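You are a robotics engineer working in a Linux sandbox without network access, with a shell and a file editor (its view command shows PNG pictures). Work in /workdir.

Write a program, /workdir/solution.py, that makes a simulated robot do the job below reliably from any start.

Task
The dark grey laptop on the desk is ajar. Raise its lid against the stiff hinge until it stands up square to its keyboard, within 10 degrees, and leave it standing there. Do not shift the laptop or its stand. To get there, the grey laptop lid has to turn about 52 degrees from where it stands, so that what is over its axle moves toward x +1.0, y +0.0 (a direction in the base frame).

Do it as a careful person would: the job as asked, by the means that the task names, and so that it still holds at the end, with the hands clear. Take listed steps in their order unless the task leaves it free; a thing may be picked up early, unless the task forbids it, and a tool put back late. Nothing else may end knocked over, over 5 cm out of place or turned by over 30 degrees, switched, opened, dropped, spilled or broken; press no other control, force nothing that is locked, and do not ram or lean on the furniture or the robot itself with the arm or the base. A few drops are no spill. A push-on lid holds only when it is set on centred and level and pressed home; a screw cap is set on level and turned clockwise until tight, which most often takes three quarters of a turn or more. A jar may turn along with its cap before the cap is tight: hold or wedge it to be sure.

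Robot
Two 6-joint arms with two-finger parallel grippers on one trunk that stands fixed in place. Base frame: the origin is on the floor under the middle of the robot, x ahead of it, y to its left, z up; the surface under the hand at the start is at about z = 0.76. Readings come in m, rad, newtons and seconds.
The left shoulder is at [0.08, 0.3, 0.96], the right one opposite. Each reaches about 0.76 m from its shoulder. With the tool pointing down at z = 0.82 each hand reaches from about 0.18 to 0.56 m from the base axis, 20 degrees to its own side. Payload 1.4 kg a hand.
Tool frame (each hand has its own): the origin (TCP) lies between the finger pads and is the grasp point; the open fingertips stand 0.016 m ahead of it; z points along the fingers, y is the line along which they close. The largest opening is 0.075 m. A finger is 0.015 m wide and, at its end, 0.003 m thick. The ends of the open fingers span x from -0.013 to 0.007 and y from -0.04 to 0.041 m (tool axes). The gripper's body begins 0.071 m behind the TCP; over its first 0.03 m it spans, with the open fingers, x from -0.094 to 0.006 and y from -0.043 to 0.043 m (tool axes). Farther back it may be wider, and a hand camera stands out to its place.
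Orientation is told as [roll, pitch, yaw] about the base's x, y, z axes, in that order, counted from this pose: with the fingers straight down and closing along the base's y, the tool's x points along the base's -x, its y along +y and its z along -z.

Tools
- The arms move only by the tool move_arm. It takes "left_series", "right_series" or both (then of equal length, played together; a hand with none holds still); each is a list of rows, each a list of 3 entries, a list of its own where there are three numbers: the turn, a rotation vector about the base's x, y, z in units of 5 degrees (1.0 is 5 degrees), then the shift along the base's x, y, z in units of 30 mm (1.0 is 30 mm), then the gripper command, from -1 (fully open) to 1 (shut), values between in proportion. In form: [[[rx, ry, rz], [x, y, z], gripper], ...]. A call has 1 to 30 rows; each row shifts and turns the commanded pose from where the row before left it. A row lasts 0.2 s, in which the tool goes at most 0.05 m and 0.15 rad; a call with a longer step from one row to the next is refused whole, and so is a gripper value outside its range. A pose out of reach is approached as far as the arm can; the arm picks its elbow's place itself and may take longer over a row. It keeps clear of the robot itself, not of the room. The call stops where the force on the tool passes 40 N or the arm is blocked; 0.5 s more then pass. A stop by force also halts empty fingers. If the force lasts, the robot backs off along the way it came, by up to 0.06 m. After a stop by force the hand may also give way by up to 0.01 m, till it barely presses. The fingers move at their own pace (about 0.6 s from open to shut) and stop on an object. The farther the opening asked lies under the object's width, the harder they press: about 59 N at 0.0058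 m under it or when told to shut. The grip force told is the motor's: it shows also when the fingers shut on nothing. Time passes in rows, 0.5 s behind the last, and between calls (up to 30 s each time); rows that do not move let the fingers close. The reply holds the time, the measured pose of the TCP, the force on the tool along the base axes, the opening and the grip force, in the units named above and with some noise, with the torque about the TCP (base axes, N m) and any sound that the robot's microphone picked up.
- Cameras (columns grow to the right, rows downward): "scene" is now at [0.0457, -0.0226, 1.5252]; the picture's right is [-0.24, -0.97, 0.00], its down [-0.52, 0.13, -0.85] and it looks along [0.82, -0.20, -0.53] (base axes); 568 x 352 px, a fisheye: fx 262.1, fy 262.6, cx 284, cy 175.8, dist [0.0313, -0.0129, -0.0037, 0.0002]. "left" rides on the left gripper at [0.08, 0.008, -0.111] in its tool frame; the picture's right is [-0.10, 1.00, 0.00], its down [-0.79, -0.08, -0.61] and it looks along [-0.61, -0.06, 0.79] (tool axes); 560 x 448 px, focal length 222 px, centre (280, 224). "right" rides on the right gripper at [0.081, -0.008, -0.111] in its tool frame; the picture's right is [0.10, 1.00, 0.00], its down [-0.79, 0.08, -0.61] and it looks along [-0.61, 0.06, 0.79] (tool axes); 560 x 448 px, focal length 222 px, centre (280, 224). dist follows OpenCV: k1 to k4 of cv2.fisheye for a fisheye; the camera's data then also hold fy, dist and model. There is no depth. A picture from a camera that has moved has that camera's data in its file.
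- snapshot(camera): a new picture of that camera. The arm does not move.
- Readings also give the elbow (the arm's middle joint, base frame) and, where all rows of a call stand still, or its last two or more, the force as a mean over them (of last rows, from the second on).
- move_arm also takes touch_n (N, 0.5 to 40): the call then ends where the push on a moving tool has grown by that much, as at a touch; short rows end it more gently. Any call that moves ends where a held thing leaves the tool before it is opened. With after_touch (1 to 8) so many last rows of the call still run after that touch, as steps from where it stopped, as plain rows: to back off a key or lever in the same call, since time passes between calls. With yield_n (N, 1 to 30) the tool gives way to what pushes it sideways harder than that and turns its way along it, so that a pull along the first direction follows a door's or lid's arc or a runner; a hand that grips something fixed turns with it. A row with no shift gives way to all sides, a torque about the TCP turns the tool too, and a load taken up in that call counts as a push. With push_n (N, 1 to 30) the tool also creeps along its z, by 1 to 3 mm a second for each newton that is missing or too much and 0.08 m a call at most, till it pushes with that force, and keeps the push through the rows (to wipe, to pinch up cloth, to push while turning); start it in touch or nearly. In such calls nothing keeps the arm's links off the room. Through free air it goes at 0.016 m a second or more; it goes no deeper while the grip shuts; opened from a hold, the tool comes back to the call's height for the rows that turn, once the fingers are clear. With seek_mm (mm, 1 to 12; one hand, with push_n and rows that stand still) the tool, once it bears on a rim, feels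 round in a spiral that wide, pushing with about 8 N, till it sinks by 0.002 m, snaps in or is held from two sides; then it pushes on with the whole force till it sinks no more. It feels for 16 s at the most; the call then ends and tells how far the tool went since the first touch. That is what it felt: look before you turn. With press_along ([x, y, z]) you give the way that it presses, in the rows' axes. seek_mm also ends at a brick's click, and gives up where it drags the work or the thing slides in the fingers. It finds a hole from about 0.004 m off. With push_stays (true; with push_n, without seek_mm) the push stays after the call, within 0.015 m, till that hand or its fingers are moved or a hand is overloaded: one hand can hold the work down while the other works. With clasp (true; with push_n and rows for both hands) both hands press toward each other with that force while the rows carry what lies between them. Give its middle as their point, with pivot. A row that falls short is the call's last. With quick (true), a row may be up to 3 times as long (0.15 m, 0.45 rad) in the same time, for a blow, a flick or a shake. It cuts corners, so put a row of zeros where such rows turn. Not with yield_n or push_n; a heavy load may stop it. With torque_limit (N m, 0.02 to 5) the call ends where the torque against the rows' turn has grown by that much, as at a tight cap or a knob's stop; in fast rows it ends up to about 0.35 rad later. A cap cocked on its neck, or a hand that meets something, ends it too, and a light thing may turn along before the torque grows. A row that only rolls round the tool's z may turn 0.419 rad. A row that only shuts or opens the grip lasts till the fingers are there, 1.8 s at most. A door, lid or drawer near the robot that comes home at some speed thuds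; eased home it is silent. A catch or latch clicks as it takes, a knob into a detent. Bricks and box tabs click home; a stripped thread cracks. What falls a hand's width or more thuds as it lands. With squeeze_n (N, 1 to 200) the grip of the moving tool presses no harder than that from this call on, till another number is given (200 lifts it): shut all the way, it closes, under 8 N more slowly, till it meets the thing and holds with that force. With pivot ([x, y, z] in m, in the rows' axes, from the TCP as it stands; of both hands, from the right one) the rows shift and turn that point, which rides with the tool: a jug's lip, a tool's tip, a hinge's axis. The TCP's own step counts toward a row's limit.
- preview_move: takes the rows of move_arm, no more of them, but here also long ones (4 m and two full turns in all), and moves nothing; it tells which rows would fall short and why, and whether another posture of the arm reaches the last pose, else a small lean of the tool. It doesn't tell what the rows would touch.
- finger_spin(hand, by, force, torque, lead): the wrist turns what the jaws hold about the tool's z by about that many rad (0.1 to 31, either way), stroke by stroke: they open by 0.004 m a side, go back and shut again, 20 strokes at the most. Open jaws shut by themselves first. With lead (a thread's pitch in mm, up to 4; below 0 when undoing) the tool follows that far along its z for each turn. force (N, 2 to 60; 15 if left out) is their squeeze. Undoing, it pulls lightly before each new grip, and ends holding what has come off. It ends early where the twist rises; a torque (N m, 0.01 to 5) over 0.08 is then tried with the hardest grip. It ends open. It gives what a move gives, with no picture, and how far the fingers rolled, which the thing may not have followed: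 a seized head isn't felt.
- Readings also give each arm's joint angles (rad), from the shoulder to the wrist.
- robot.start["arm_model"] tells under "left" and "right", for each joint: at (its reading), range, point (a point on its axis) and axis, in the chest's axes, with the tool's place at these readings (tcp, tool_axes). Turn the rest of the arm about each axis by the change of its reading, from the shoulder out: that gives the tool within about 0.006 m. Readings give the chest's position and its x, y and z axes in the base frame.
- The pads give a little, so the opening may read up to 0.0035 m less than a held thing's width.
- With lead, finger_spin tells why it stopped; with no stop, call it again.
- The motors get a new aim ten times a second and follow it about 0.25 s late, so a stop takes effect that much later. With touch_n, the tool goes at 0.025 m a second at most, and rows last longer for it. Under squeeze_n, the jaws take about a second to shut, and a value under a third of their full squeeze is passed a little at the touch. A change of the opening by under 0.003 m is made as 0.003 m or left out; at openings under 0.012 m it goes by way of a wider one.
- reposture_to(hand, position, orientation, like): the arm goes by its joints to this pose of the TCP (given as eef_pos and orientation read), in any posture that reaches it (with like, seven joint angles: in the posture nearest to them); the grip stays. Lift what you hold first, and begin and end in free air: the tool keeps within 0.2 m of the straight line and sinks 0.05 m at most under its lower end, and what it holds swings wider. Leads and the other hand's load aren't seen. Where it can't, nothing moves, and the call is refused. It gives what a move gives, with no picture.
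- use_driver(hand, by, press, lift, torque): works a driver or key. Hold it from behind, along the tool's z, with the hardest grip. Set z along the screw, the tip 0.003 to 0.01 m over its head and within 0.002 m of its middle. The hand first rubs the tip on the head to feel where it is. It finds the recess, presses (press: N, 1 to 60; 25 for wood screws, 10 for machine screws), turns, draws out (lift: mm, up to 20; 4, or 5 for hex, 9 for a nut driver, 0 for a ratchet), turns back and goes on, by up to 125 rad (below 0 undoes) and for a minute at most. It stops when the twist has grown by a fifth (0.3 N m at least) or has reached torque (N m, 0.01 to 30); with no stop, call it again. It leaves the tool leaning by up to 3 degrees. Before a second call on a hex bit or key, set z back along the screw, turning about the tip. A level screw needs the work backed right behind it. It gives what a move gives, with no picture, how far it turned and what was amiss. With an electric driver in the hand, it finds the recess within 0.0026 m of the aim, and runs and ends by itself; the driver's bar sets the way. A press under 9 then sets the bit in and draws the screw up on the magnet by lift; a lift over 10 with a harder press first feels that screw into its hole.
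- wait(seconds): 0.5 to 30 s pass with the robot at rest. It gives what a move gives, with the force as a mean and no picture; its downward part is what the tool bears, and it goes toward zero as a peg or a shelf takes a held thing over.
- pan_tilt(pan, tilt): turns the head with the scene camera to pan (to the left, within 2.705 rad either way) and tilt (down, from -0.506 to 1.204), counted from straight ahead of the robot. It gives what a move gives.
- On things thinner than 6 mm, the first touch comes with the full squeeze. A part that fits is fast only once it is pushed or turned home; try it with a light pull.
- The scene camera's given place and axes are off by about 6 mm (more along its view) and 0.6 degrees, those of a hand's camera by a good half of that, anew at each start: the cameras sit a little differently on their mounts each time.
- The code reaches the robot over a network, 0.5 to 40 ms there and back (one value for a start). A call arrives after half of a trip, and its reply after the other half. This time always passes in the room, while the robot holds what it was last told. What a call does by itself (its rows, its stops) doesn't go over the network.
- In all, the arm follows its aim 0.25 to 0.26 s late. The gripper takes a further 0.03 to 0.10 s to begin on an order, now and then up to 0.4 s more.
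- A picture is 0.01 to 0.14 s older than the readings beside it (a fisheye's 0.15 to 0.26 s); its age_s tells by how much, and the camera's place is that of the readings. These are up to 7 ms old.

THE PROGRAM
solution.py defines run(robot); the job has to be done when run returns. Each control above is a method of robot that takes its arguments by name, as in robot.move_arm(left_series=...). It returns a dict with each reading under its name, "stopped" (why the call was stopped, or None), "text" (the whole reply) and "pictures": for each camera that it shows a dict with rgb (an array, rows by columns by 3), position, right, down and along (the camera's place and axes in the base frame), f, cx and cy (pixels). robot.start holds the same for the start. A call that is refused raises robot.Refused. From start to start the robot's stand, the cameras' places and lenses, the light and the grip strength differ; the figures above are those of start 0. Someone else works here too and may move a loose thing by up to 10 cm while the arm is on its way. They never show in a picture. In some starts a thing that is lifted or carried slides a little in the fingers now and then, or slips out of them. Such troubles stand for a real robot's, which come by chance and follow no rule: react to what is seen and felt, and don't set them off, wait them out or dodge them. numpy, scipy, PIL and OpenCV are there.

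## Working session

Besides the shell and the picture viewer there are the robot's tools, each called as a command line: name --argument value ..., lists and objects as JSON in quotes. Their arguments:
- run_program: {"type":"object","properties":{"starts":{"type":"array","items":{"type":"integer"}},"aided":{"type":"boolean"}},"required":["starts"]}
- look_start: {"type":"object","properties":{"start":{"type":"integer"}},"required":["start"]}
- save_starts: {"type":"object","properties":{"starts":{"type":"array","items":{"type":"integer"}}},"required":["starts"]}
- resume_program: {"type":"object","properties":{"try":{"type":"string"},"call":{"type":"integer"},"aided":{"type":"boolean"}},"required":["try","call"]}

Start 0 reads:
clock: 0.0
left_eef_pos: [0.3978, 0.2997, 0.8851]
left_orientation: [0.007, -0.004, -0.007]
left_wrist_force: [-0.1, 0.5, 0.2]
left_ft_torque: [-0.01, 0.03, 0.0]
left_grip_width: 0.075
left_gripper_force: 0.0
left_joint angles: [0.005, 0.466, 0.0, 1.627, 1.044, 1.578, -0.003]
left_elbow: [0.1989, 0.2989, 1.196]
right_eef_pos: [0.3964, -0.3002, 0.8843]
right_orientation: [0.005, 0.002, 0.002]
right_wrist_force: [-0.2, -0.3, 0.7]
right_ft_torque: [0.05, 0.01, 0.02]
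right_grip_width: 0.075
right_gripper_force: 0.1
right_joint angles: [-0.003, 0.466, 0.0, 1.63, 1.045, 1.566, -0.005]
right_elbow: [0.199, -0.3001, 1.1961]
chest position: [0.0001, 0.0001, 0.9598]
chest axes: [[1.0, 0.0, 0.0], [0.0, 1.0, 0.0], [0.0, 0.0, 1.0]]
head pan, tilt: [-0.243, 0.56]
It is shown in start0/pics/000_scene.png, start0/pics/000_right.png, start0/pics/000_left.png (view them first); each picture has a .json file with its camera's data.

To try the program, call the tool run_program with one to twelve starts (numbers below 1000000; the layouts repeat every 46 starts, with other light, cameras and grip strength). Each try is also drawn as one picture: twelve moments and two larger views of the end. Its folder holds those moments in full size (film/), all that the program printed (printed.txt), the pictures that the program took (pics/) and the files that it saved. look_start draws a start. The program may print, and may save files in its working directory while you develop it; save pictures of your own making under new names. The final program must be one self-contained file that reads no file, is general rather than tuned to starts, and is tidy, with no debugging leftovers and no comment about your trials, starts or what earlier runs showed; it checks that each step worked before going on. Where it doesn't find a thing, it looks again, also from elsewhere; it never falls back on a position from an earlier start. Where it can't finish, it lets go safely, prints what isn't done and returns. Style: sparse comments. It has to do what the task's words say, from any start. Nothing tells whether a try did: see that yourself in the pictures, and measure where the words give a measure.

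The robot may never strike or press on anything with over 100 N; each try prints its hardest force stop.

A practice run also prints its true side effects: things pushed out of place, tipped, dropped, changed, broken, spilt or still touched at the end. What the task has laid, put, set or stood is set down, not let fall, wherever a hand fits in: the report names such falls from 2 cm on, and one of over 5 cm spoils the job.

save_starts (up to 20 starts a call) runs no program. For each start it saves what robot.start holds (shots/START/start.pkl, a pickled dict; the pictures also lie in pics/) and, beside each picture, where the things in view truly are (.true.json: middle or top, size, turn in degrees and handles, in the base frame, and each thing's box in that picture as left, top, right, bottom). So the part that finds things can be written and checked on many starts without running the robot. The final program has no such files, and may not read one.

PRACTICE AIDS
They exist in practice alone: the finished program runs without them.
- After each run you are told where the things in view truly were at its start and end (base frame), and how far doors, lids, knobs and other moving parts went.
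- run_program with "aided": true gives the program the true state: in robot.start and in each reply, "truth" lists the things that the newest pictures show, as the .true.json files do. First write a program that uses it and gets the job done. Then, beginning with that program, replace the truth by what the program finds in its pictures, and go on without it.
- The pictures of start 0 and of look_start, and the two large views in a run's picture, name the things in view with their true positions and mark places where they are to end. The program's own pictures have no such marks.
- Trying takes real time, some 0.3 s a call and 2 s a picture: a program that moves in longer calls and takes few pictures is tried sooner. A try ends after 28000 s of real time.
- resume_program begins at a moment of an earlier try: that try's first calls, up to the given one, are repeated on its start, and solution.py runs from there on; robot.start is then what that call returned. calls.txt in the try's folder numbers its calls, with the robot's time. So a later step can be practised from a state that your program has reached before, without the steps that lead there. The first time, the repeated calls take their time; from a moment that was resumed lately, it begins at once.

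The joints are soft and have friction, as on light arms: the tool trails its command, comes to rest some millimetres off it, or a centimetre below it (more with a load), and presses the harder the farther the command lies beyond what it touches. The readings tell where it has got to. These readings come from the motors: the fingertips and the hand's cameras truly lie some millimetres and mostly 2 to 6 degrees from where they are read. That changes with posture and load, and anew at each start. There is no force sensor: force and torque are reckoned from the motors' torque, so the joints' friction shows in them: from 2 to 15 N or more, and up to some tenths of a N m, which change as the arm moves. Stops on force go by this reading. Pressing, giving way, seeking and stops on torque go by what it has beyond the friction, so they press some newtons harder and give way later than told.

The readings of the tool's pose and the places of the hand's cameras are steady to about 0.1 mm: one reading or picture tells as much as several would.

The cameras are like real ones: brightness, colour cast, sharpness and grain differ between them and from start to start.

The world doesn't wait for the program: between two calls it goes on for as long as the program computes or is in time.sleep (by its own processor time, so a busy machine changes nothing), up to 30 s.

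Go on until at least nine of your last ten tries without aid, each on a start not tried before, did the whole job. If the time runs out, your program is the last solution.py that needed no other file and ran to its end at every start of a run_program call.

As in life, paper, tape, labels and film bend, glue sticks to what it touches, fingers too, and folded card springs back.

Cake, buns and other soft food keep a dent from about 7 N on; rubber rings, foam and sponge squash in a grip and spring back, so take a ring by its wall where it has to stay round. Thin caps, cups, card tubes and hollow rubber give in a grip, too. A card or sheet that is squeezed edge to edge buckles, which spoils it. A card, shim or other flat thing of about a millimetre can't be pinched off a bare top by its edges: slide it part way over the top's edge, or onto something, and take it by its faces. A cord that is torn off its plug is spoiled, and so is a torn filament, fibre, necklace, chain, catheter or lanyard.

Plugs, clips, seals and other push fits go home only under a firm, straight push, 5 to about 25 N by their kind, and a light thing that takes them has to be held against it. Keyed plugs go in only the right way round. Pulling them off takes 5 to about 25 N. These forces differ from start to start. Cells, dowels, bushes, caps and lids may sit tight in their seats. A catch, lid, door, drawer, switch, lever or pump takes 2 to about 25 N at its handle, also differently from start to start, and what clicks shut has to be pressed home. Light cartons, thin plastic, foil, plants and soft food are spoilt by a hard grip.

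```bash
cd /workdir; ls -laR . | head -50; for f in start0/pics/*.json; do echo $f; cat $f; echo; done; nproc; python3 -c "import cv2, scipy, numpy; print(cv2.__version__, scipy.__version__, numpy.__version__)"
```

```text
.:
total 16
drwxr-xr-x  4 agent agent 4096 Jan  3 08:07 .
drwxr-xr-x 22 root  root  4096 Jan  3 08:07 ..
drwxr-xr-x  2 agent agent 4096 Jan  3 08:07 pics
drwxr-xr-x  3 agent agent 4096 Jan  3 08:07 start0

./pics:
total 8
drwxr-xr-x 2 agent agent 4096 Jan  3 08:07 .
drwxr-xr-x 4 agent agent 4096 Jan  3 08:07 ..

./start0:
total 12
drwxr-xr-x 3 agent agent 4096 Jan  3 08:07 .
drwxr-xr-x 4 agent agent 4096 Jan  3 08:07 ..
drwxr-xr-x 2 agent agent 4096 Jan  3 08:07 pics

./start0/pics:
total 992
drwxr-xr-x 2 agent agent   4096 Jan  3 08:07 .
drwxr-xr-x 3 agent agent   4096 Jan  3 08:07 ..
-rw-r--r-- 1 agent agent    198 Jan  1  1970 000_left.json
-rw-r--r-- 1 agent agent 355975 Jan  1  1970 000_left.png
-rw-r--r-- 1 agent agent    198 Jan  1  1970 000_right.json
-rw-r--r-- 1 agent agent 312099 Jan  1  1970 000_right.png
-rw-r--r-- 1 agent agent    273 Jan  1  1970 000_scene.json
-rw-r--r-- 1 agent agent 321477 Jan  1  1970 000_scene.png
start0/pics/000_left.json
{"position": [0.3156, 0.3067, 0.9964], "right": [0.1059, 0.9943, 0.0057], "down": [0.7839, -0.0871, 0.6148], "along": [0.6118, -0.0606, -0.7887], "f": 221.9, "cx": 280.0, "cy": 224.0, "age_s": 0.05}
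start0/pics/000_right.json
{"position": [0.3159, -0.3075, 0.994], "right": [-0.0989, 0.9951, 0.0039], "down": [0.7876, 0.0759, 0.6114], "along": [0.6081, 0.0635, -0.7913], "f": 221.9, "cx": 280.0, "cy": 224.0, "age_s": 0.018}
start0/pics/000_scene.json
{"position": [0.0457, -0.0226, 1.5252], "right": [-0.24, -0.9708, 0.0], "down": [-0.516, 0.1275, -0.847], "along": [0.8223, -0.2033, -0.5315], "f": 262.1, "cx": 284.0, "cy": 175.8, "fy": 262.6, "dist": [0.0313, -0.0129, -0.0037, 0.0002], "model": "fisheye", "age_s": 0.168}
2
4.12.0 1.16.1 2.3.5
```

View /workdir/start0/pics/000_scene.png

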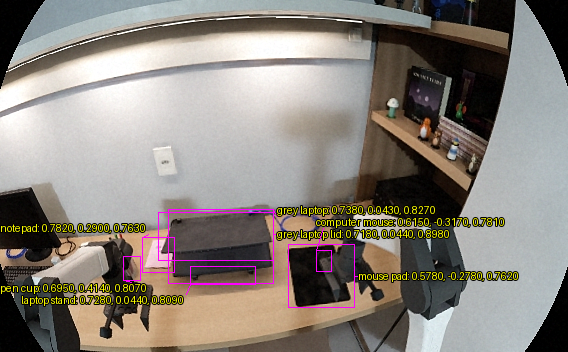

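View /workdir/start0/pics/000_right.png

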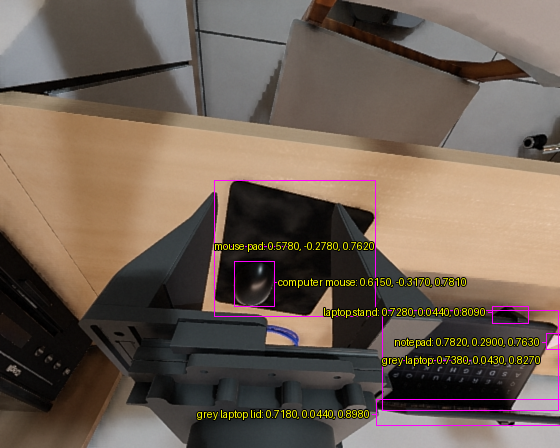

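View /workdir/start0/pics/000_left.png

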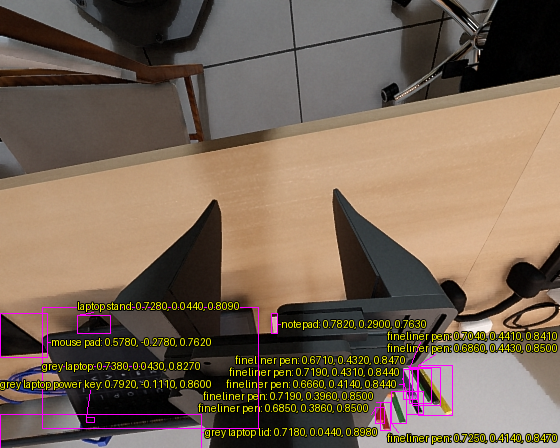

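save_starts --starts '[0,1,2,3,4,5,6,7,8,9,10,11,12,13,14,15,16,17,18,19]'

```text
shots/0: start.pkl, pics/000_scene.true.json, pics/000_right.true.json, pics/000_left.true.json
shots/1: start.pkl, pics/000_scene.true.json, pics/000_right.true.json, pics/000_left.true.json
shots/2: start.pkl, pics/000_scene.true.json, pics/000_right.true.json, pics/000_left.true.json
shots/3: start.pkl, pics/000_scene.true.json, pics/000_right.true.json, pics/000_left.true.json
shots/4: start.pkl, pics/000_scene.true.json, pics/000_right.true.json, pics/000_left.true.json
shots/5: start.pkl, pics/000_scene.true.json, pics/000_right.true.json, pics/000_left.true.json
shots/6: start.pkl, pics/000_scene.true.json, pics/000_right.true.json, pics/000_left.true.json
shots/7: start.pkl, pics/000_scene.true.json, pics/000_right.true.json, pics/000_left.true.json
shots/8: start.pkl, pics/000_scene.true.json, pics/000_right.true.json, pics/000_left.true.json
shots/9: start.pkl, pics/000_scene.true.json, pics/000_right.true.json, pics/000_left.true.json
shots/10: start.pkl, pics/000_scene.true.json, pics/000_right.true.json, pics/000_left.true.json
shots/11: start.pkl, pics/000_scene.true.json, pics/000_right.true.json, pics/000_left.true.json
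shots/12: start.pkl, pics/000_scene.true.json, pics/000_right.true.json, pics/000_left.true.json
shots/13: start.pkl, pics/000_scene.true.json, pics/000_right.true.json, pics/000_left.true.json
shots/14: start.pkl, pics/000_scene.true.json, pics/000_right.true.json, pics/000_left.true.json
shots/15: start.pkl, pics/000_scene.true.json, pics/000_right.true.json, pics/000_left.true.json
shots/16: start.pkl, pics/000_scene.true.json, pics/000_right.true.json, pics/000_left.true.json
shots/17: start.pkl, pics/000_scene.true.json, pics/000_right.true.json, pics/000_left.true.json
shots/18: start.pkl, pics/000_scene.true.json, pics/000_right.true.json, pics/000_left.true.json
shots/19: start.pkl, pics/000_scene.true.json, pics/000_right.true.json, pics/000_left.true.json
```

look_start --start 1

```text
clock: 0.0
left_eef_pos: [0.3987, 0.3004, 0.8859]
left_orientation: [-0.007, -0.007, -0.002]
left_wrist_force: [-0.1, 1.2, 0.7]
left_ft_torque: [0.03, -0.02, 0.0]
left_grip_width: 0.0751
left_gripper_force: 0.0
left_joint angles: [-0.003, 0.464, 0.0, 1.625, 1.045, 1.564, -0.005]
left_elbow: [0.198, 0.3, 1.1962]
right_eef_pos: [0.399, -0.301, 0.8851]
right_orientation: [0.007, -0.009, 0.0]
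right_wrist_force: [-0.5, 0.2, -0.5]
right_ft_torque: [0.04, 0.03, 0.04]
right_grip_width: 0.0751
right_gripper_force: 0.0
right_joint angles: [-0.005, 0.466, 0.0, 1.628, 1.038, 1.564, -0.005]
right_elbow: [0.1989, -0.301, 1.1957]
chest position: [0.0001, -0.0, 0.96]
chest axes: [[1.0, 0.0, 0.0], [0.0, 1.0, 0.0], [0.0, 0.0, 1.0]]
head pan, tilt: [0.311, 0.649]
pictures: runs/002_start1/pics/000_scene.png, runs/002_start1/pics/000_right.png, runs/002_start1/pics/000_left.png
```

```bash
cd /workdir; ls shots/0/pics; cat shots/0/pics/000_scene.true.json; echo; python3 -c "
import pickle
d=pickle.load(open('shots/0/start.pkl','rb'))
for k,v in d.items():
    if k=='pictures':
        for c,p in v.items(): print(c,{a:(b if a!='rgb' else b.shape) for a,b in p.items()})
    else: print(k,repr(v))
"
```

```text
000_left.json
000_left.png
000_left.true.json
000_right.json
000_right.png
000_right.true.json
000_scene.json
000_scene.png
000_scene.true.json
{"time_s": 0.0, "things": [{"name": "grey laptop lid", "centre": [0.718, 0.044, 0.898], "handles": [[0.625, 0.047, 0.923]], "moves": "turns", "axis": [0.03, 1.0, 0.0], "pivot": [0.811, 0.041, 0.87], "now": 38.0, "shut_open": [0.0, 100.0], "box": [158, 212, 273, 260]}, {"name": "mouse pad", "centre": [0.578, -0.278, 0.762], "size": [0.184, 0.256, 0.004], "yaw": -98.0, "tilt": 0, "foot_top_z": [0.76, 0.764], "box": [288, 244, 354, 307]}, {"name": "computer mouse", "centre": [0.615, -0.317, 0.781], "size": [0.062, 0.102, 0.034], "yaw": -100.0, "tilt": 0, "foot_top_z": [0.764, 0.798], "box": [316, 250, 331, 271]}, {"name": "fineliner pen", "centre": [0.666, 0.414, 0.844], "size": [0.009, 0.007, 0.156], "yaw": 179.0, "tilt": 8, "foot_top_z": [0.766, 0.922]}, {"name": "fineliner pen", "centre": [0.685, 0.386, 0.85], "size": [0.009, 0.007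, 0.168], "yaw": -109.0, "tilt": 9, "foot_top_z": [0.766, 0.933]}, {"name": "fineliner pen", "centre": [0.671, 0.432, 0.847], "size": [0.009, 0.007, 0.162], "yaw": 143.0, "tilt": 9, "foot_top_z": [0.766, 0.927]}, {"name": "fineliner pen", "centre": [0.686, 0.443, 0.85], "size": [0.009, 0.007, 0.168], "yaw": 107.0, "tilt": 9, "foot_top_z": [0.766, 0.933]}, {"name": "pen cup", "centre": [0.695, 0.414, 0.807], "size": [0.08, 0.08, 0.095], "yaw": -90.0, "tilt": 0, "foot_top_z": [0.76, 0.855], "box": [123, 256, 140, 280]}, {"name": "fineliner pen", "centre": [0.719, 0.396, 0.85], "size": [0.009, 0.007, 0.168], "yaw": -37.0, "tilt": 9, "foot_top_z": [0.766, 0.933]}, {"name": "fineliner pen", "centre": [0.704, 0.441, 0.841], "size": [0.009, 0.007, 0.15], "yaw": 71.0, "tilt": 8, "foot_top_z": [0.766, 0.916]}, {"name": "fineliner pen", "centre": [0.725, 0.414, 0.847], "size": [0.009, 0.007, 0.162], "yaw": -1.0, "tilt": 9, "foot_top_z": [0.766, 0.927]}, {"name": "fineliner pen", "centre": [0.719, 0.431, 0.844], "size": [0.009, 0.007, 0.156], "yaw": 35.0, "tilt": 8, "foot_top_z": [0.766, 0.922]}, {"name": "notepad", "centre": [0.782, 0.29, 0.763], "size": [0.105, 0.148, 0.007], "yaw": -96.0, "tilt": 0, "foot_top_z": [0.76, 0.767], "box": [142, 237, 174, 272]}, {"name": "grey laptop", "centre": [0.738, 0.043, 0.827], "size": [0.355, 0.225, 0.014], "yaw": -92.0, "tilt": 23, "foot_top_z": [0.777, 0.878], "box": [168, 209, 273, 283]}, {"name": "laptop stand", "centre": [0.728, 0.044, 0.809], "size": [0.222, 0.208, 0.098], "yaw": -92.0, "tilt": 0, "foot_top_z": [0.76, 0.858], "box": [190, 266, 255, 284]}, {"name": "grey laptop power key", "centre": [0.792, -0.111, 0.86], "handles": [[0.791, -0.111, 0.862]], "moves": "slides", "axis": [0.39, -0.01, -0.92], "now": -0.0, "shut_open": [0.0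, 0.002]}]}
stopped None
text 'clock: 0.0\nleft_eef_pos: [0.3978, 0.2997, 0.8851]\nleft_orientation: [0.007, -0.004, -0.007]\nleft_wrist_force: [-0.1, 0.5, 0.2]\nleft_ft_torque: [-0.01, 0.03, 0.0]\nleft_grip_width: 0.075\nleft_gripper_force: 0.0\nleft_joint angles: [0.005, 0.466, 0.0, 1.627, 1.044, 1.578, -0.003]\nleft_elbow: [0.1989, 0.2989, 1.196]\nright_eef_pos: [0.3964, -0.3002, 0.8843]\nright_orientation: [0.005, 0.002, 0.002]\nright_wrist_force: [-0.2, -0.3, 0.7]\nright_ft_torque: [0.05, 0.01, 0.02]\nright_grip_width: 0.075\nright_gripper_force: 0.1\nright_joint angles: [-0.003, 0.466, 0.0, 1.63, 1.045, 1.566, -0.005]\nright_elbow: [0.199, -0.3001, 1.1961]\nchest position: [0.0001, 0.0001, 0.9598]\nchest axes: [[1.0, 0.0, 0.0], [0.0, 1.0, 0.0], [0.0, 0.0, 1.0]]\nhead pan, tilt: [-0.243, 0.56]'
clock 0.0
left_eef_pos [0.3978, 0.2997, 0.8851]
left_orientation [0.007, -0.004, -0.007]
left_wrist_force [-0.1, 0.5, 0.2]
left_ft_torque [-0.01, 0.03, 0.0]
left_grip_width 0.075
left_gripper_force 0.0
left_joint angles [0.005, 0.466, 0.0, 1.627, 1.044, 1.578, -0.003]
left_elbow [0.1989, 0.2989, 1.196]
right_eef_pos [0.3964, -0.3002, 0.8843]
right_orientation [0.005, 0.002, 0.002]
right_wrist_force [-0.2, -0.3, 0.7]
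right_ft_torque [0.05, 0.01, 0.02]
right_grip_width 0.075
right_gripper_force 0.1
right_joint angles [-0.003, 0.466, 0.0, 1.63, 1.045, 1.566, -0.005]
right_elbow [0.199, -0.3001, 1.1961]
chest position [0.0001, 0.0001, 0.9598]
chest axes [[1.0, 0.0, 0.0], [0.0, 1.0, 0.0], [0.0, 0.0, 1.0]]
head pan, tilt [-0.243, 0.56]
scene {'position': array([ 0.0457, -0.0226,  1.5252]), 'right': array([-0.24  , -0.9708,  0.    ]), 'down': array([-0.516 ,  0.1275, -0.847 ]), 'along': array([ 0.8223, -0.2033, -0.5315]), 'f': 262.1, 'cx': 284.0, 'cy': 175.8, 'fy': 262.6, 'dist': array([ 0.0313, -0.0129, -0.0037,  0.0002]), 'model': 'fisheye', 'age_s': 0.168, 'rgb': (352, 568, 3)}
right {'position': array([ 0.3159, -0.3075,  0.994 ]), 'right': array([-0.0989,  0.9951,  0.0039]), 'down': array([0.7876, 0.0759, 0.6114]), 'along': array([ 0.6081,  0.0635, -0.7913]), 'f': 221.9, 'cx': 280.0, 'cy': 224.0, 'age_s': 0.018, 'rgb': (448, 560, 3)}
left {'position': array([0.3156, 0.3067, 0.9964]), 'right': array([0.1059, 0.9943, 0.0057]), 'down': array([ 0.7839, -0.0871,  0.6148]), 'along': array([ 0.6118, -0.0606, -0.7887]), 'f': 221.9, 'cx': 280.0, 'cy': 224.0, 'age_s': 0.05, 'rgb': (448, 560, 3)}
arm_model {'left': {'at': [0.00471, 0.466, 0.0, 1.62717, 1.04423, 1.57725, -0.00297], 'range': [[-2.58309, 3.01942], [-1.53589, 2.05949], [0.0, 0.0], [0.03491, 3.05433], [-1.53589, 1.53589], [0.03491, 3.10669], [-2.05949, 2.05949]], 'point': [[0.06, 0.3, -0.0409], [0.08, 0.2999, 0.0], [0.08, 0.2999, 0.0], [0.1986, 0.2993, 0.2358], [0.4409, 0.2982, 0.1656], [0.4807, 0.298, 0.0918], [0.4413, 0.2984, 0.0563]], 'axis': [[0.0, 0.0, -1.0], [0.0047, 1.0, 0.0], [0.0, 0.0, 0.0], [0.0047, 1.0, 0.0], [0.0047, 1.0, 0.0], [1.0, -0.0047, 0.0042], [-0.0042, -0.0064, 1.0]], 'slides': [False, False, False, False, False,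 False, False], 'tcp': [0.3979, 0.2996, -0.0749], 'tool_axes': [[-1.0, 0.0076, -0.0042], [0.0076, 1.0, 0.0064], [0.0042, 0.0064, -1.0]]}, 'right': {'at': [-0.00262, 0.46653, 0.0, 1.63084, 1.04528, 1.56556, -0.00506], 'range': [[-2.58309, 3.01942], [-1.53589, 2.05949], [0.0, 0.0], [0.03491, 3.05433], [-1.53589, 1.53589], [0.03491, 3.10669], [-2.05949, 2.05949]], 'point': [[0.06, -0.3, -0.0409], [0.08, -0.3, 0.0], [0.08, -0.3, 0.0], [0.1987, -0.3003, 0.2358], [0.4407, -0.301, 0.1645], [0.4801, -0.3011, 0.0905], [0.4406, -0.3008, 0.0552]], 'axis': [[0.0, 0.0, 1.0], [0.0027, 1.0, 0.0], [0.0, 0.0, 0.0], [0.0027, 1.0, 0.0], [0.0027, 1.0, 0.0], [-1.0, 0.0027, 0.001], [-0.001, 0.0052, -1.0]], 'slides': [False, False, False, False, False, False, False], 'tcp': [0.3965, -0.3003, -0.0757], 'tool_axes': [[-1.0, -0.0023, 0.001], [-0.0023, 1.0, 0.0052], [-0.001, 0.0052, -1.0]]}}
```

```bash
cd /workdir; python3 -c "
import json
for s in range(20):
    t=json.load(open(f'shots/{s}/pics/000_scene.true.json'))
    L=t if isinstance(t,list) else t.get('things',t)
    print(s)
    for x in L:
        if 'laptop' in json.dumps(x): print('   ',x)
"; python3 -c "
import pickle,cv2,numpy as np
ims=[pickle.load(open(f'shots/{s}/start.pkl','rb'))['pictures']['scene']['rgb'] for s in range(20)]
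for k in range(2):
  m=np.vstack([np.hstack(ims[k*9+i*3:k*9+i*3+3]) for i in range(3)])
  cv2.imwrite(f'pics/m{k}.png',m[:,:,::-1])
"
```

```text
0
    {'name': 'grey laptop lid', 'centre': [0.718, 0.044, 0.898], 'handles': [[0.625, 0.047, 0.923]], 'moves': 'turns', 'axis': [0.03, 1.0, 0.0], 'pivot': [0.811, 0.041, 0.87], 'now': 38.0, 'shut_open': [0.0, 100.0], 'box': [158, 212, 273, 260]}
    {'name': 'grey laptop', 'centre': [0.738, 0.043, 0.827], 'size': [0.355, 0.225, 0.014], 'yaw': -92.0, 'tilt': 23, 'foot_top_z': [0.777, 0.878], 'box': [168, 209, 273, 283]}
    {'name': 'laptop stand', 'centre': [0.728, 0.044, 0.809], 'size': [0.222, 0.208, 0.098], 'yaw': -92.0, 'tilt': 0, 'foot_top_z': [0.76, 0.858], 'box': [190, 266, 255, 284]}
    {'name': 'grey laptop power key', 'centre': [0.792, -0.111, 0.86], 'handles': [[0.791, -0.111, 0.862]], 'moves': 'slides', 'axis': [0.39, -0.01, -0.92], 'now': -0.0, 'shut_open': [0.0, 0.002]}
1
    {'name': 'grey laptop lid', 'centre': [0.718, -0.056, 0.898], 'handles': [[0.625, -0.053, 0.923]], 'moves': 'turns', 'axis': [0.03, 1.0, 0.0], 'pivot': [0.811, -0.059, 0.87], 'now': 38.0, 'shut_open': [0.0, 100.0], 'box': [312, 185, 421, 238]}
    {'name': 'grey laptop power key', 'centre': [0.792, -0.211, 0.86], 'handles': [[0.791, -0.211, 0.862]], 'moves': 'slides', 'axis': [0.39, -0.01, -0.92], 'now': -0.0, 'shut_open': [0.0, 0.002]}
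    {'name': 'grey laptop', 'centre': [0.738, -0.057, 0.827], 'size': [0.355, 0.225, 0.014], 'yaw': -92.0, 'tilt': 23, 'foot_top_z': [0.777, 0.878], 'box': [310, 182, 413, 261]}
    {'name': 'laptop stand', 'centre': [0.728, -0.056, 0.809], 'size': [0.222, 0.208, 0.098], 'yaw': -92.0, 'tilt': 0, 'foot_top_z': [0.76, 0.858], 'box': [327, 236, 389, 261]}
2
    {'name': 'grey laptop lid', 'centre': [0.718, -0.006, 0.898], 'handles': [[0.625, -0.003, 0.923]], 'moves': 'turns', 'axis': [0.03, 1.0, 0.0], 'pivot': [0.811, -0.009, 0.87], 'now': 38.0, 'shut_open': [0.0, 100.0], 'box': [155, 241, 271, 295]}
3
    {'name': 'grey laptop lid', 'centre': [0.718, 0.044, 0.898], 'handles': [[0.625, 0.047, 0.923]], 'moves': 'turns', 'axis': [0.03, 1.0, 0.0], 'pivot': [0.811, 0.041, 0.87], 'now': 38.0, 'shut_open': [0.0, 100.0], 'box': [240, 143, 349, 178]}
    {'name': 'grey laptop', 'centre': [0.738, 0.043, 0.827], 'size': [0.355, 0.225, 0.014], 'yaw': -92.0, 'tilt': 23, 'foot_top_z': [0.777, 0.878], 'box': [245, 139, 345, 204]}
    {'name': 'laptop stand', 'centre': [0.728, 0.044, 0.809], 'size': [0.222, 0.208, 0.098], 'yaw': -92.0, 'tilt': 0, 'foot_top_z': [0.76, 0.858], 'box': [262, 194, 323, 206]}
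    {'name': 'laptop charging plug', 'centre': [0.831, 0.188, 0.882], 'size': [0.016, 0.012, 0.018], 'yaw': -92.0, 'tilt': 23, 'foot_top_z': [0.871, 0.893]}
4
    {'name': 'grey laptop lid', 'centre': [0.718, -0.056, 0.898], 'handles': [[0.625, -0.053, 0.923]], 'moves': 'turns', 'axis': [0.03, 1.0, 0.0], 'pivot': [0.811, -0.059, 0.87], 'now': 38.0, 'shut_open': [0.0, 100.0], 'box': [186, 130, 294, 173]}
    {'name': 'grey laptop power key', 'centre': [0.792, -0.211, 0.86], 'handles': [[0.791, -0.211, 0.862]], 'moves': 'slides', 'axis': [0.39, -0.01, -0.92], 'now': -0.0, 'shut_open': [0.0, 0.002]}
    {'name': 'grey laptop', 'centre': [0.738, -0.057, 0.827], 'size': [0.355, 0.225, 0.014], 'yaw': -92.0, 'tilt': 23, 'foot_top_z': [0.777, 0.878], 'box': [190, 128, 292, 198]}
5
    {'name': 'grey laptop lid', 'centre': [0.718, -0.006, 0.898], 'handles': [[0.625, -0.003, 0.923]], 'moves': 'turns', 'axis': [0.03, 1.0, 0.0], 'pivot': [0.811, -0.009, 0.87], 'now': 38.0, 'shut_open': [0.0, 100.0], 'box': [218, 259, 333, 288]}
6
    {'name': 'grey laptop lid', 'centre': [0.718, 0.044, 0.898], 'handles': [[0.625, 0.047, 0.923]], 'moves': 'turns', 'axis': [0.03, 1.0, 0.0], 'pivot': [0.811, 0.041, 0.87], 'now': 38.0, 'shut_open': [0.0, 100.0], 'box': [154, 153, 262, 201]}
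    {'name': 'grey laptop', 'centre': [0.738, 0.043, 0.827], 'size': [0.355, 0.225, 0.014], 'yaw': -92.0, 'tilt': 23, 'foot_top_z': [0.777, 0.878], 'box': [164, 149, 264, 224]}
    {'name': 'laptop stand', 'centre': [0.728, 0.044, 0.809], 'size': [0.222, 0.208, 0.098], 'yaw': -92.0, 'tilt': 0, 'foot_top_z': [0.76, 0.858], 'box': [185, 205, 246, 225]}
    {'name': 'laptop charging plug', 'centre': [0.831, 0.188, 0.882], 'size': [0.016, 0.012, 0.018], 'yaw': -92.0, 'tilt': 23, 'foot_top_z': [0.871, 0.893]}
7
    {'name': 'grey laptop lid', 'centre': [0.718, -0.056, 0.898], 'handles': [[0.625, -0.053, 0.923]], 'moves': 'turns', 'axis': [0.03, 1.0, 0.0], 'pivot': [0.811, -0.059, 0.87], 'now': 38.0, 'shut_open': [0.0, 100.0], 'box': [143, 87, 250, 150]}
    {'name': 'grey laptop', 'centre': [0.738, -0.057, 0.827], 'size': [0.355, 0.225, 0.014], 'yaw': -92.0, 'tilt': 23, 'foot_top_z': [0.777, 0.878], 'box': [142, 85, 253, 172]}
    {'name': 'laptop stand', 'centre': [0.728, -0.056, 0.809], 'size': [0.222, 0.208, 0.098], 'yaw': -92.0, 'tilt': 0, 'foot_top_z': [0.76, 0.858], 'box': [177, 141, 236, 169]}
8
    {'name': 'grey laptop lid', 'centre': [0.718, -0.006, 0.898], 'handles': [[0.625, -0.003, 0.923]], 'moves': 'turns', 'axis': [0.03, 1.0, 0.0], 'pivot': [0.811, -0.009, 0.87], 'now': 38.0, 'shut_open': [0.0, 100.0], 'box': [241, 92, 354, 124]}
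    {'name': 'grey laptop power key', 'centre': [0.792, -0.161, 0.86], 'handles': [[0.791, -0.161, 0.862]], 'moves': 'slides', 'axis': [0.39, -0.01, -0.92], 'now': -0.0, 'shut_open': [0.0, 0.002]}
9
    {'name': 'grey laptop lid', 'centre': [0.718, 0.044, 0.898], 'handles': [[0.625, 0.047, 0.923]], 'moves': 'turns', 'axis': [0.03, 1.0, 0.0], 'pivot': [0.811, 0.041, 0.87], 'now': 38.0, 'shut_open': [0.0, 100.0], 'box': [170, 236, 283, 284]}
    {'name': 'grey laptop', 'centre': [0.738, 0.043, 0.827], 'size': [0.355, 0.225, 0.014], 'yaw': -92.0, 'tilt': 23, 'foot_top_z': [0.777, 0.878], 'box': [179, 234, 283, 306]}
    {'name': 'laptop stand', 'centre': [0.728, 0.044, 0.809], 'size': [0.222, 0.208, 0.098], 'yaw': -92.0, 'tilt': 0, 'foot_top_z': [0.76, 0.858], 'box': [201, 290, 265, 308]}
    {'name': 'grey laptop power key', 'centre': [0.792, -0.111, 0.86], 'handles': [[0.791, -0.111, 0.862]], 'moves': 'slides', 'axis': [0.39, -0.01, -0.92], 'now': -0.0, 'shut_open': [0.0, 0.002]}
10
    {'name': 'grey laptop lid', 'centre': [0.718, -0.056, 0.898], 'handles': [[0.625, -0.053, 0.923]], 'moves': 'turns', 'axis': [0.03, 1.0, 0.0], 'pivot': [0.811, -0.059, 0.87], 'now': 38.0, 'shut_open': [0.0, 100.0], 'box': [245, 241, 361, 274]}
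    {'name': 'grey laptop power key', 'centre': [0.792, -0.211, 0.86], 'handles': [[0.791, -0.211, 0.862]], 'moves': 'slides', 'axis': [0.39, -0.01, -0.92], 'now': -0.0, 'shut_open': [0.0, 0.002]}
    {'name': 'grey laptop', 'centre': [0.738, -0.057, 0.827], 'size': [0.355, 0.225, 0.014], 'yaw': -92.0, 'tilt': 23, 'foot_top_z': [0.777, 0.878], 'box': [249, 237, 355, 298]}
11
    {'name': 'grey laptop lid', 'centre': [0.718, -0.006, 0.898], 'handles': [[0.625, -0.003, 0.923]], 'moves': 'turns', 'axis': [0.03, 1.0, 0.0], 'pivot': [0.811, -0.009, 0.87], 'now': 38.0, 'shut_open': [0.0, 100.0], 'box': [246, 261, 361, 302]}
12
    {'name': 'grey laptop lid', 'centre': [0.718, 0.044, 0.898], 'handles': [[0.625, 0.047, 0.923]], 'moves': 'turns', 'axis': [0.03, 1.0, 0.0], 'pivot': [0.811, 0.041, 0.87], 'now': 38.0, 'shut_open': [0.0, 100.0], 'box': [264, 172, 373, 216]}
    {'name': 'grey laptop', 'centre': [0.738, 0.043, 0.827], 'size': [0.355, 0.225, 0.014], 'yaw': -92.0, 'tilt': 23, 'foot_top_z': [0.777, 0.878], 'box': [266, 168, 369, 240]}
    {'name': 'laptop stand', 'centre': [0.728, 0.044, 0.809], 'size': [0.222, 0.208, 0.098], 'yaw': -92.0, 'tilt': 0, 'foot_top_z': [0.76, 0.858], 'box': [283, 223, 345, 241]}
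    {'name': 'laptop charging plug', 'centre': [0.831, 0.188, 0.882], 'size': [0.016, 0.012, 0.018], 'yaw': -92.0, 'tilt': 23, 'foot_top_z': [0.871, 0.893]}
13
    {'name': 'grey laptop lid', 'centre': [0.718, -0.056, 0.898], 'handles': [[0.625, -0.053, 0.923]], 'moves': 'turns', 'axis': [0.03, 1.0, 0.0], 'pivot': [0.811, -0.059, 0.87], 'now': 38.0, 'shut_open': [0.0, 100.0], 'box': [278, 85, 387, 126]}
    {'name': 'grey laptop', 'centre': [0.738, -0.057, 0.827], 'size': [0.355, 0.225, 0.014], 'yaw': -92.0, 'tilt': 23, 'foot_top_z': [0.777, 0.878], 'box': [279, 81, 382, 150]}
14
    {'name': 'grey laptop lid', 'centre': [0.718, -0.006, 0.898], 'handles': [[0.625, -0.003, 0.923]], 'moves': 'turns', 'axis': [0.03, 1.0, 0.0], 'pivot': [0.811, -0.009, 0.87], 'now': 38.0, 'shut_open': [0.0, 100.0], 'box': [196, 152, 308, 187]}
    {'name': 'grey laptop power key', 'centre': [0.792, -0.161, 0.86], 'handles': [[0.791, -0.161, 0.862]], 'moves': 'slides', 'axis': [0.39, -0.01, -0.92], 'now': -0.0, 'shut_open': [0.0, 0.002]}
15
    {'name': 'grey laptop lid', 'centre': [0.718, 0.044, 0.898], 'handles': [[0.625, 0.047, 0.923]], 'moves': 'turns', 'axis': [0.03, 1.0, 0.0], 'pivot': [0.811, 0.041, 0.87], 'now': 38.0, 'shut_open': [0.0, 100.0], 'box': [255, 262, 371, 307]}
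    {'name': 'grey laptop', 'centre': [0.738, 0.043, 0.827], 'size': [0.355, 0.225, 0.014], 'yaw': -92.0, 'tilt': 23, 'foot_top_z': [0.777, 0.878], 'box': [257, 259, 366, 330]}
    {'name': 'grey laptop power key', 'centre': [0.792, -0.111, 0.86], 'handles': [[0.791, -0.111, 0.862]], 'moves': 'slides', 'axis': [0.39, -0.01, -0.92], 'now': -0.0, 'shut_open': [0.0, 0.002]}
    {'name': 'laptop stand', 'centre': [0.728, 0.044, 0.809], 'size': [0.222, 0.208, 0.098], 'yaw': -92.0, 'tilt': 0, 'foot_top_z': [0.76, 0.858], 'box': [276, 315, 341, 333]}
16
    {'name': 'grey laptop lid', 'centre': [0.718, -0.056, 0.898], 'handles': [[0.625, -0.053, 0.923]], 'moves': 'turns', 'axis': [0.03, 1.0, 0.0], 'pivot': [0.811, -0.059, 0.87], 'now': 38.0, 'shut_open': [0.0, 100.0], 'box': [222, 177, 331, 209]}
    {'name': 'grey laptop', 'centre': [0.738, -0.057, 0.827], 'size': [0.355, 0.225, 0.014], 'yaw': -92.0, 'tilt': 23, 'foot_top_z': [0.777, 0.878], 'box': [227, 173, 326, 233]}
    {'name': 'laptop stand', 'centre': [0.728, -0.056, 0.809], 'size': [0.222, 0.208, 0.098], 'yaw': -92.0, 'tilt': 0, 'foot_top_z': [0.76, 0.858], 'box': [246, 229, 308, 237]}
17
    {'name': 'grey laptop lid', 'centre': [0.718, -0.006, 0.898], 'handles': [[0.625, -0.003, 0.923]], 'moves': 'turns', 'axis': [0.03, 1.0, 0.0], 'pivot': [0.811, -0.009, 0.87], 'now': 38.0, 'shut_open': [0.0, 100.0], 'box': [245, 257, 360, 294]}
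18
    {'name': 'grey laptop lid', 'centre': [0.718, 0.044, 0.898], 'handles': [[0.625, 0.047, 0.923]], 'moves': 'turns', 'axis': [0.03, 1.0, 0.0], 'pivot': [0.811, 0.041, 0.87], 'now': 38.0, 'shut_open': [0.0, 100.0], 'box': [196, 214, 308, 247]}
    {'name': 'grey laptop', 'centre': [0.738, 0.043, 0.827], 'size': [0.355, 0.225, 0.014], 'yaw': -92.0, 'tilt': 23, 'foot_top_z': [0.777, 0.878], 'box': [203, 210, 306, 271]}
    {'name': 'laptop stand', 'centre': [0.728, 0.044, 0.809], 'size': [0.222, 0.208, 0.098], 'yaw': -92.0, 'tilt': 0, 'foot_top_z': [0.76, 0.858], 'box': [224, 267, 286, 275]}
    {'name': 'laptop charging plug', 'centre': [0.831, 0.188, 0.882], 'size': [0.016, 0.012, 0.018], 'yaw': -92.0, 'tilt': 23, 'foot_top_z': [0.871, 0.893]}
19
    {'name': 'grey laptop lid', 'centre': [0.718, -0.056, 0.898], 'handles': [[0.625, -0.053, 0.923]], 'moves': 'turns', 'axis': [0.03, 1.0, 0.0], 'pivot': [0.811, -0.059, 0.87], 'now': 38.0, 'shut_open': [0.0, 100.0], 'box': [216, 133, 328, 166]}
    {'name': 'grey laptop', 'centre': [0.738, -0.057, 0.827], 'size': [0.355, 0.225, 0.014], 'yaw': -92.0, 'tilt': 23, 'foot_top_z': [0.777, 0.878], 'box': [224, 129, 323, 191]}
    {'name': 'laptop stand', 'centre': [0.728, -0.056, 0.809], 'size': [0.222, 0.208, 0.098], 'yaw': -92.0, 'tilt': 0, 'foot_top_z': [0.76, 0.858], 'box': [242, 185, 306, 195]}
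```

View /workdir/pics/m0.png

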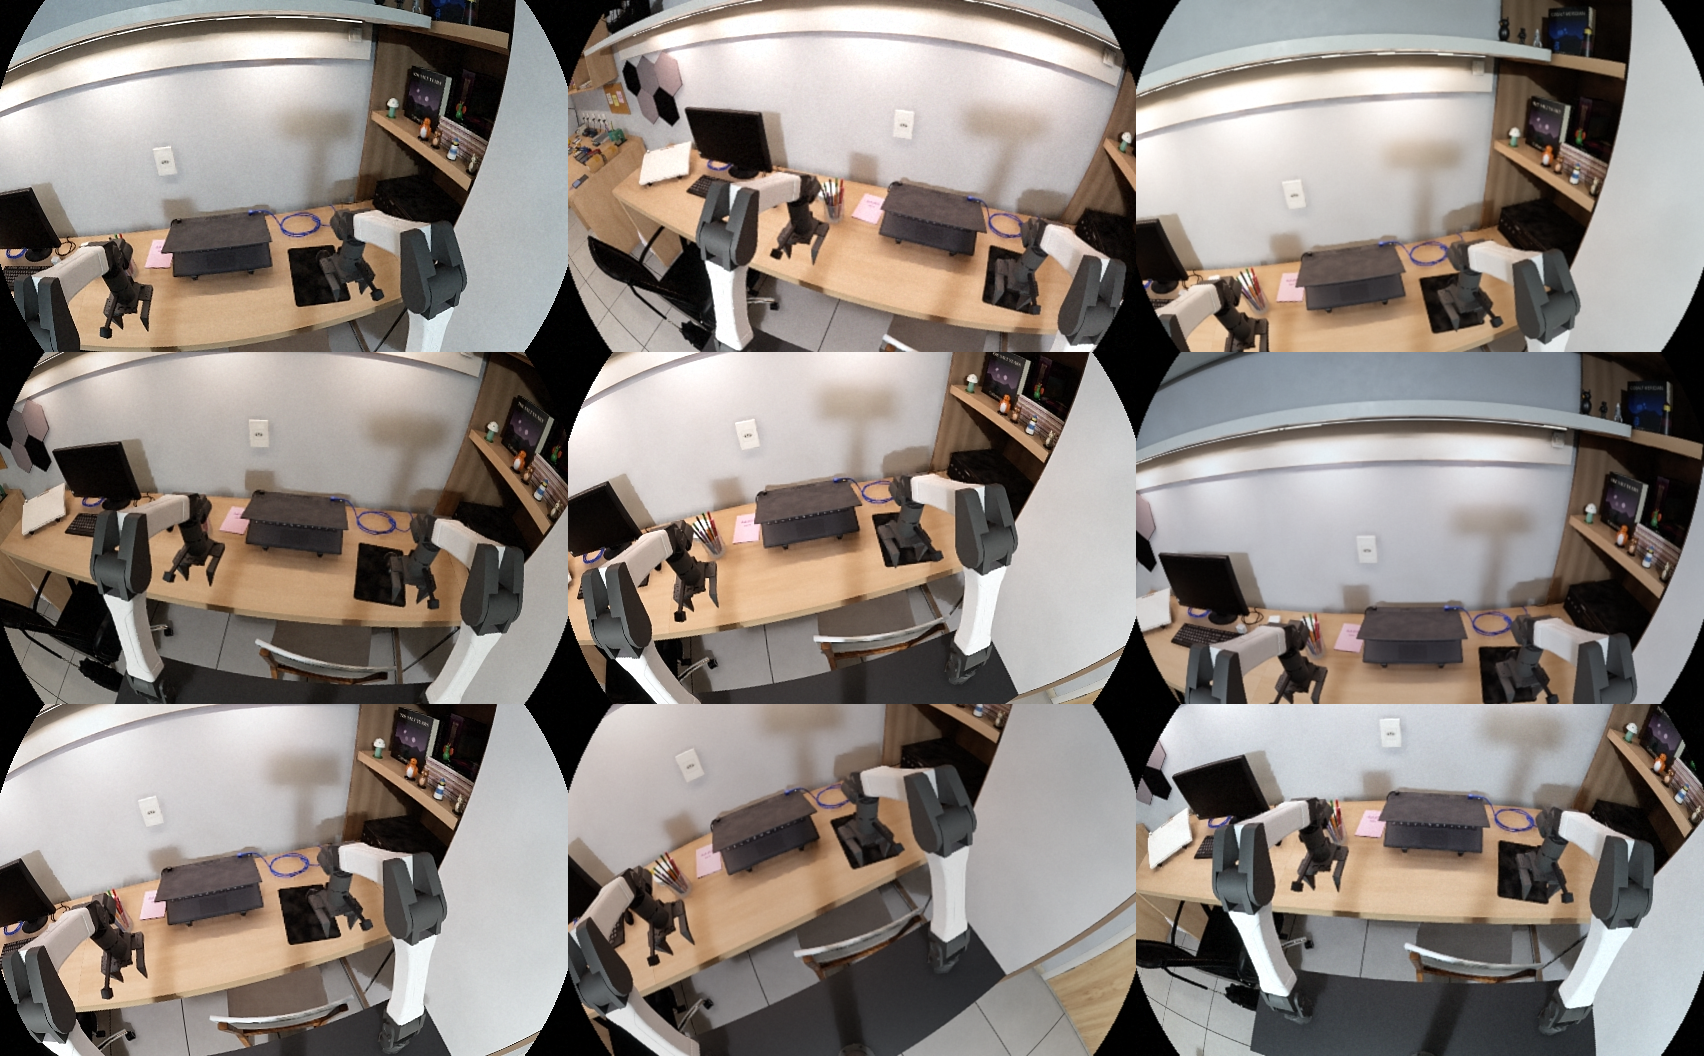

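View /workdir/pics/m1.png

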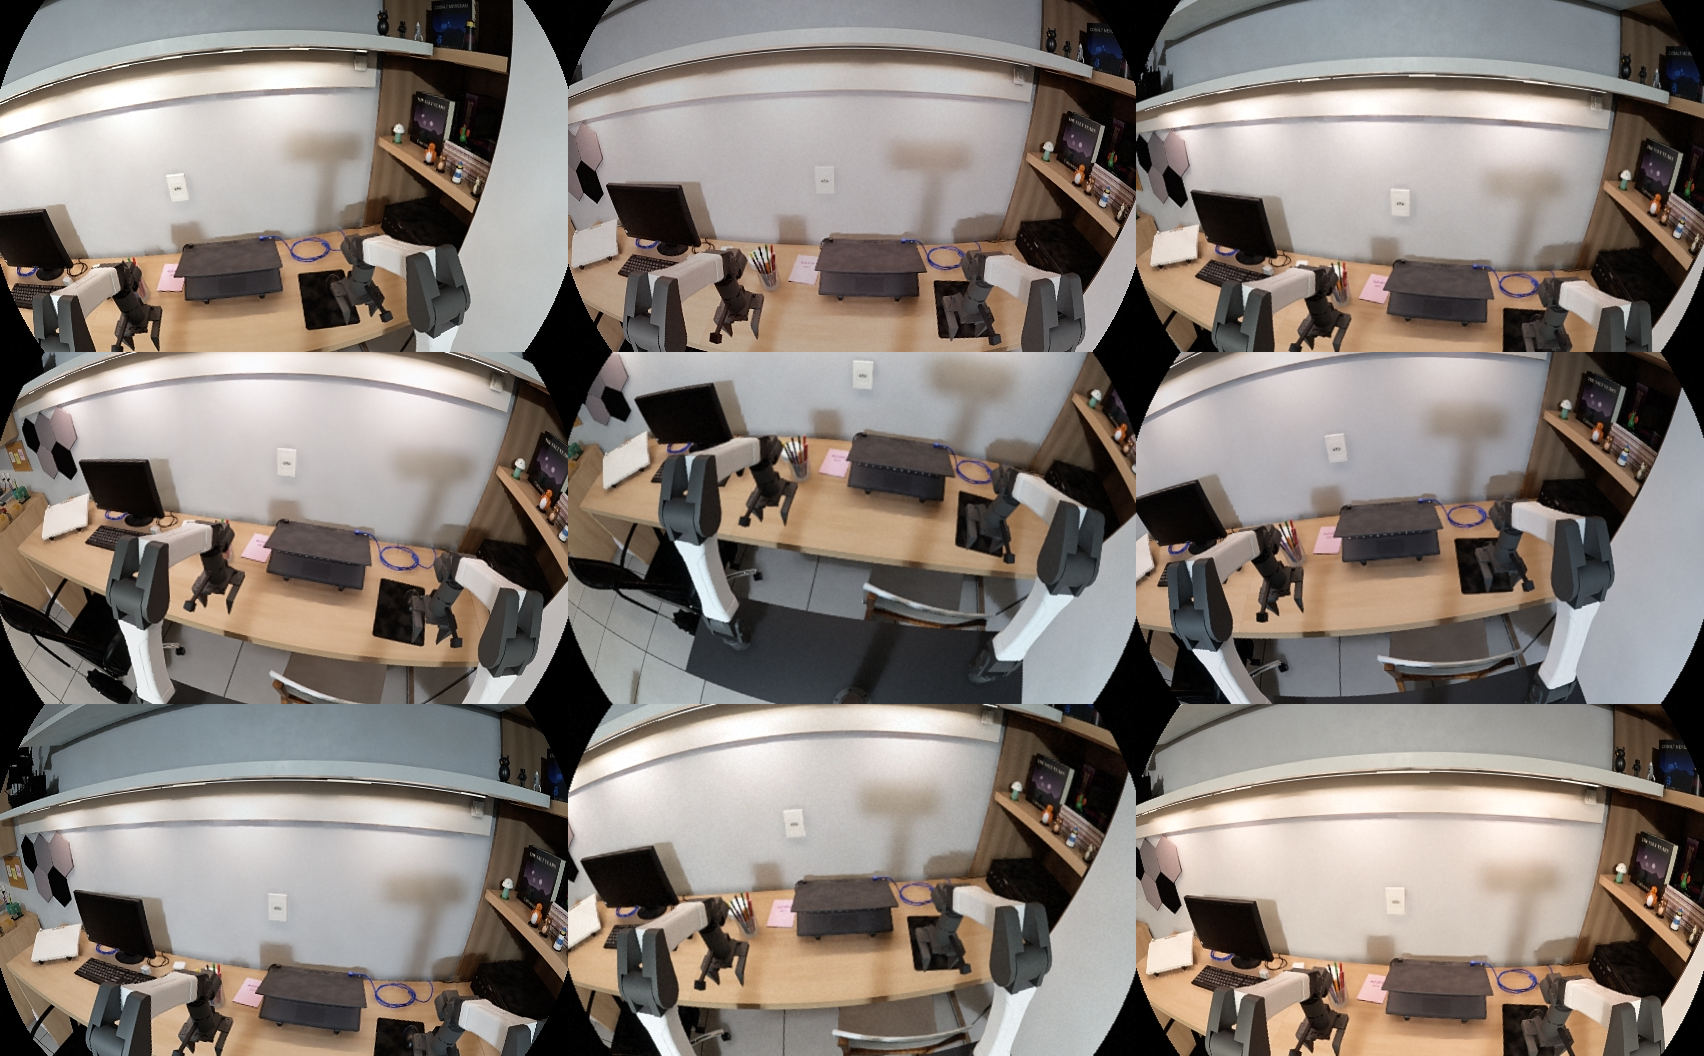

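save_starts --starts '[20,21,22,23,24,25,26,27,28,29,30,31,32,33,34,35,36,37,38,39]'

```text
shots/20: start.pkl, pics/000_scene.true.json, pics/000_right.true.json, pics/000_left.true.json
shots/21: start.pkl, pics/000_scene.true.json, pics/000_right.true.json, pics/000_left.true.json
shots/22: start.pkl, pics/000_scene.true.json, pics/000_right.true.json, pics/000_left.true.json
shots/23: start.pkl, pics/000_scene.true.json, pics/000_right.true.json, pics/000_left.true.json
shots/24: start.pkl, pics/000_scene.true.json, pics/000_right.true.json, pics/000_left.true.json
shots/25: start.pkl, pics/000_scene.true.json, pics/000_right.true.json, pics/000_left.true.json
shots/26: start.pkl, pics/000_scene.true.json, pics/000_right.true.json, pics/000_left.true.json
shots/27: start.pkl, pics/000_scene.true.json, pics/000_right.true.json, pics/000_left.true.json
shots/28: start.pkl, pics/000_scene.true.json, pics/000_right.true.json, pics/000_left.true.json
shots/29: start.pkl, pics/000_scene.true.json, pics/000_right.true.json, pics/000_left.true.json
shots/30: start.pkl, pics/000_scene.true.json, pics/000_right.true.json, pics/000_left.true.json
shots/31: start.pkl, pics/000_scene.true.json, pics/000_right.true.json, pics/000_left.true.json
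shots/32: start.pkl, pics/000_scene.true.json, pics/000_right.true.json, pics/000_left.true.json
shots/33: start.pkl, pics/000_scene.true.json, pics/000_right.true.json, pics/000_left.true.json
shots/34: start.pkl, pics/000_scene.true.json, pics/000_right.true.json, pics/000_left.true.json
shots/35: start.pkl, pics/000_scene.true.json, pics/000_right.true.json, pics/000_left.true.json
shots/36: start.pkl, pics/000_scene.true.json, pics/000_right.true.json, pics/000_left.true.json
shots/37: start.pkl, pics/000_scene.true.json, pics/000_right.true.json, pics/000_left.true.json
shots/38: start.pkl, pics/000_scene.true.json, pics/000_right.true.json, pics/000_left.true.json
shots/39: start.pkl, pics/000_scene.true.json, pics/000_right.true.json, pics/000_left.true.json
```

save_starts --starts '[40,41,42,43,44,45,46,47,48,49,50,51,52,53,54,55,56,57,58,59]'

```text
shots/40: start.pkl, pics/000_scene.true.json, pics/000_right.true.json, pics/000_left.true.json
shots/41: start.pkl, pics/000_scene.true.json, pics/000_right.true.json, pics/000_left.true.json
shots/42: start.pkl, pics/000_scene.true.json, pics/000_right.true.json, pics/000_left.true.json
shots/43: start.pkl, pics/000_scene.true.json, pics/000_right.true.json, pics/000_left.true.json
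shots/44: start.pkl, pics/000_scene.true.json, pics/000_right.true.json, pics/000_left.true.json
shots/45: start.pkl, pics/000_scene.true.json, pics/000_right.true.json, pics/000_left.true.json
shots/46: start.pkl, pics/000_scene.true.json, pics/000_right.true.json, pics/000_left.true.json
shots/47: start.pkl, pics/000_scene.true.json, pics/000_right.true.json, pics/000_left.true.json
shots/48: start.pkl, pics/000_scene.true.json, pics/000_right.true.json, pics/000_left.true.json
shots/49: start.pkl, pics/000_scene.true.json, pics/000_right.true.json, pics/000_left.true.json
shots/50: start.pkl, pics/000_scene.true.json, pics/000_right.true.json, pics/000_left.true.json
shots/51: start.pkl, pics/000_scene.true.json, pics/000_right.true.json, pics/000_left.true.json
shots/52: start.pkl, pics/000_scene.true.json, pics/000_right.true.json, pics/000_left.true.json
shots/53: start.pkl, pics/000_scene.true.json, pics/000_right.true.json, pics/000_left.true.json
shots/54: start.pkl, pics/000_scene.true.json, pics/000_right.true.json, pics/000_left.true.json
shots/55: start.pkl, pics/000_scene.true.json, pics/000_right.true.json, pics/000_left.true.json
shots/56: start.pkl, pics/000_scene.true.json, pics/000_right.true.json, pics/000_left.true.json
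shots/57: start.pkl, pics/000_scene.true.json, pics/000_right.true.json, pics/000_left.true.json
shots/58: start.pkl, pics/000_scene.true.json, pics/000_right.true.json, pics/000_left.true.json
shots/59: start.pkl, pics/000_scene.true.json, pics/000_right.true.json, pics/000_left.true.json
```

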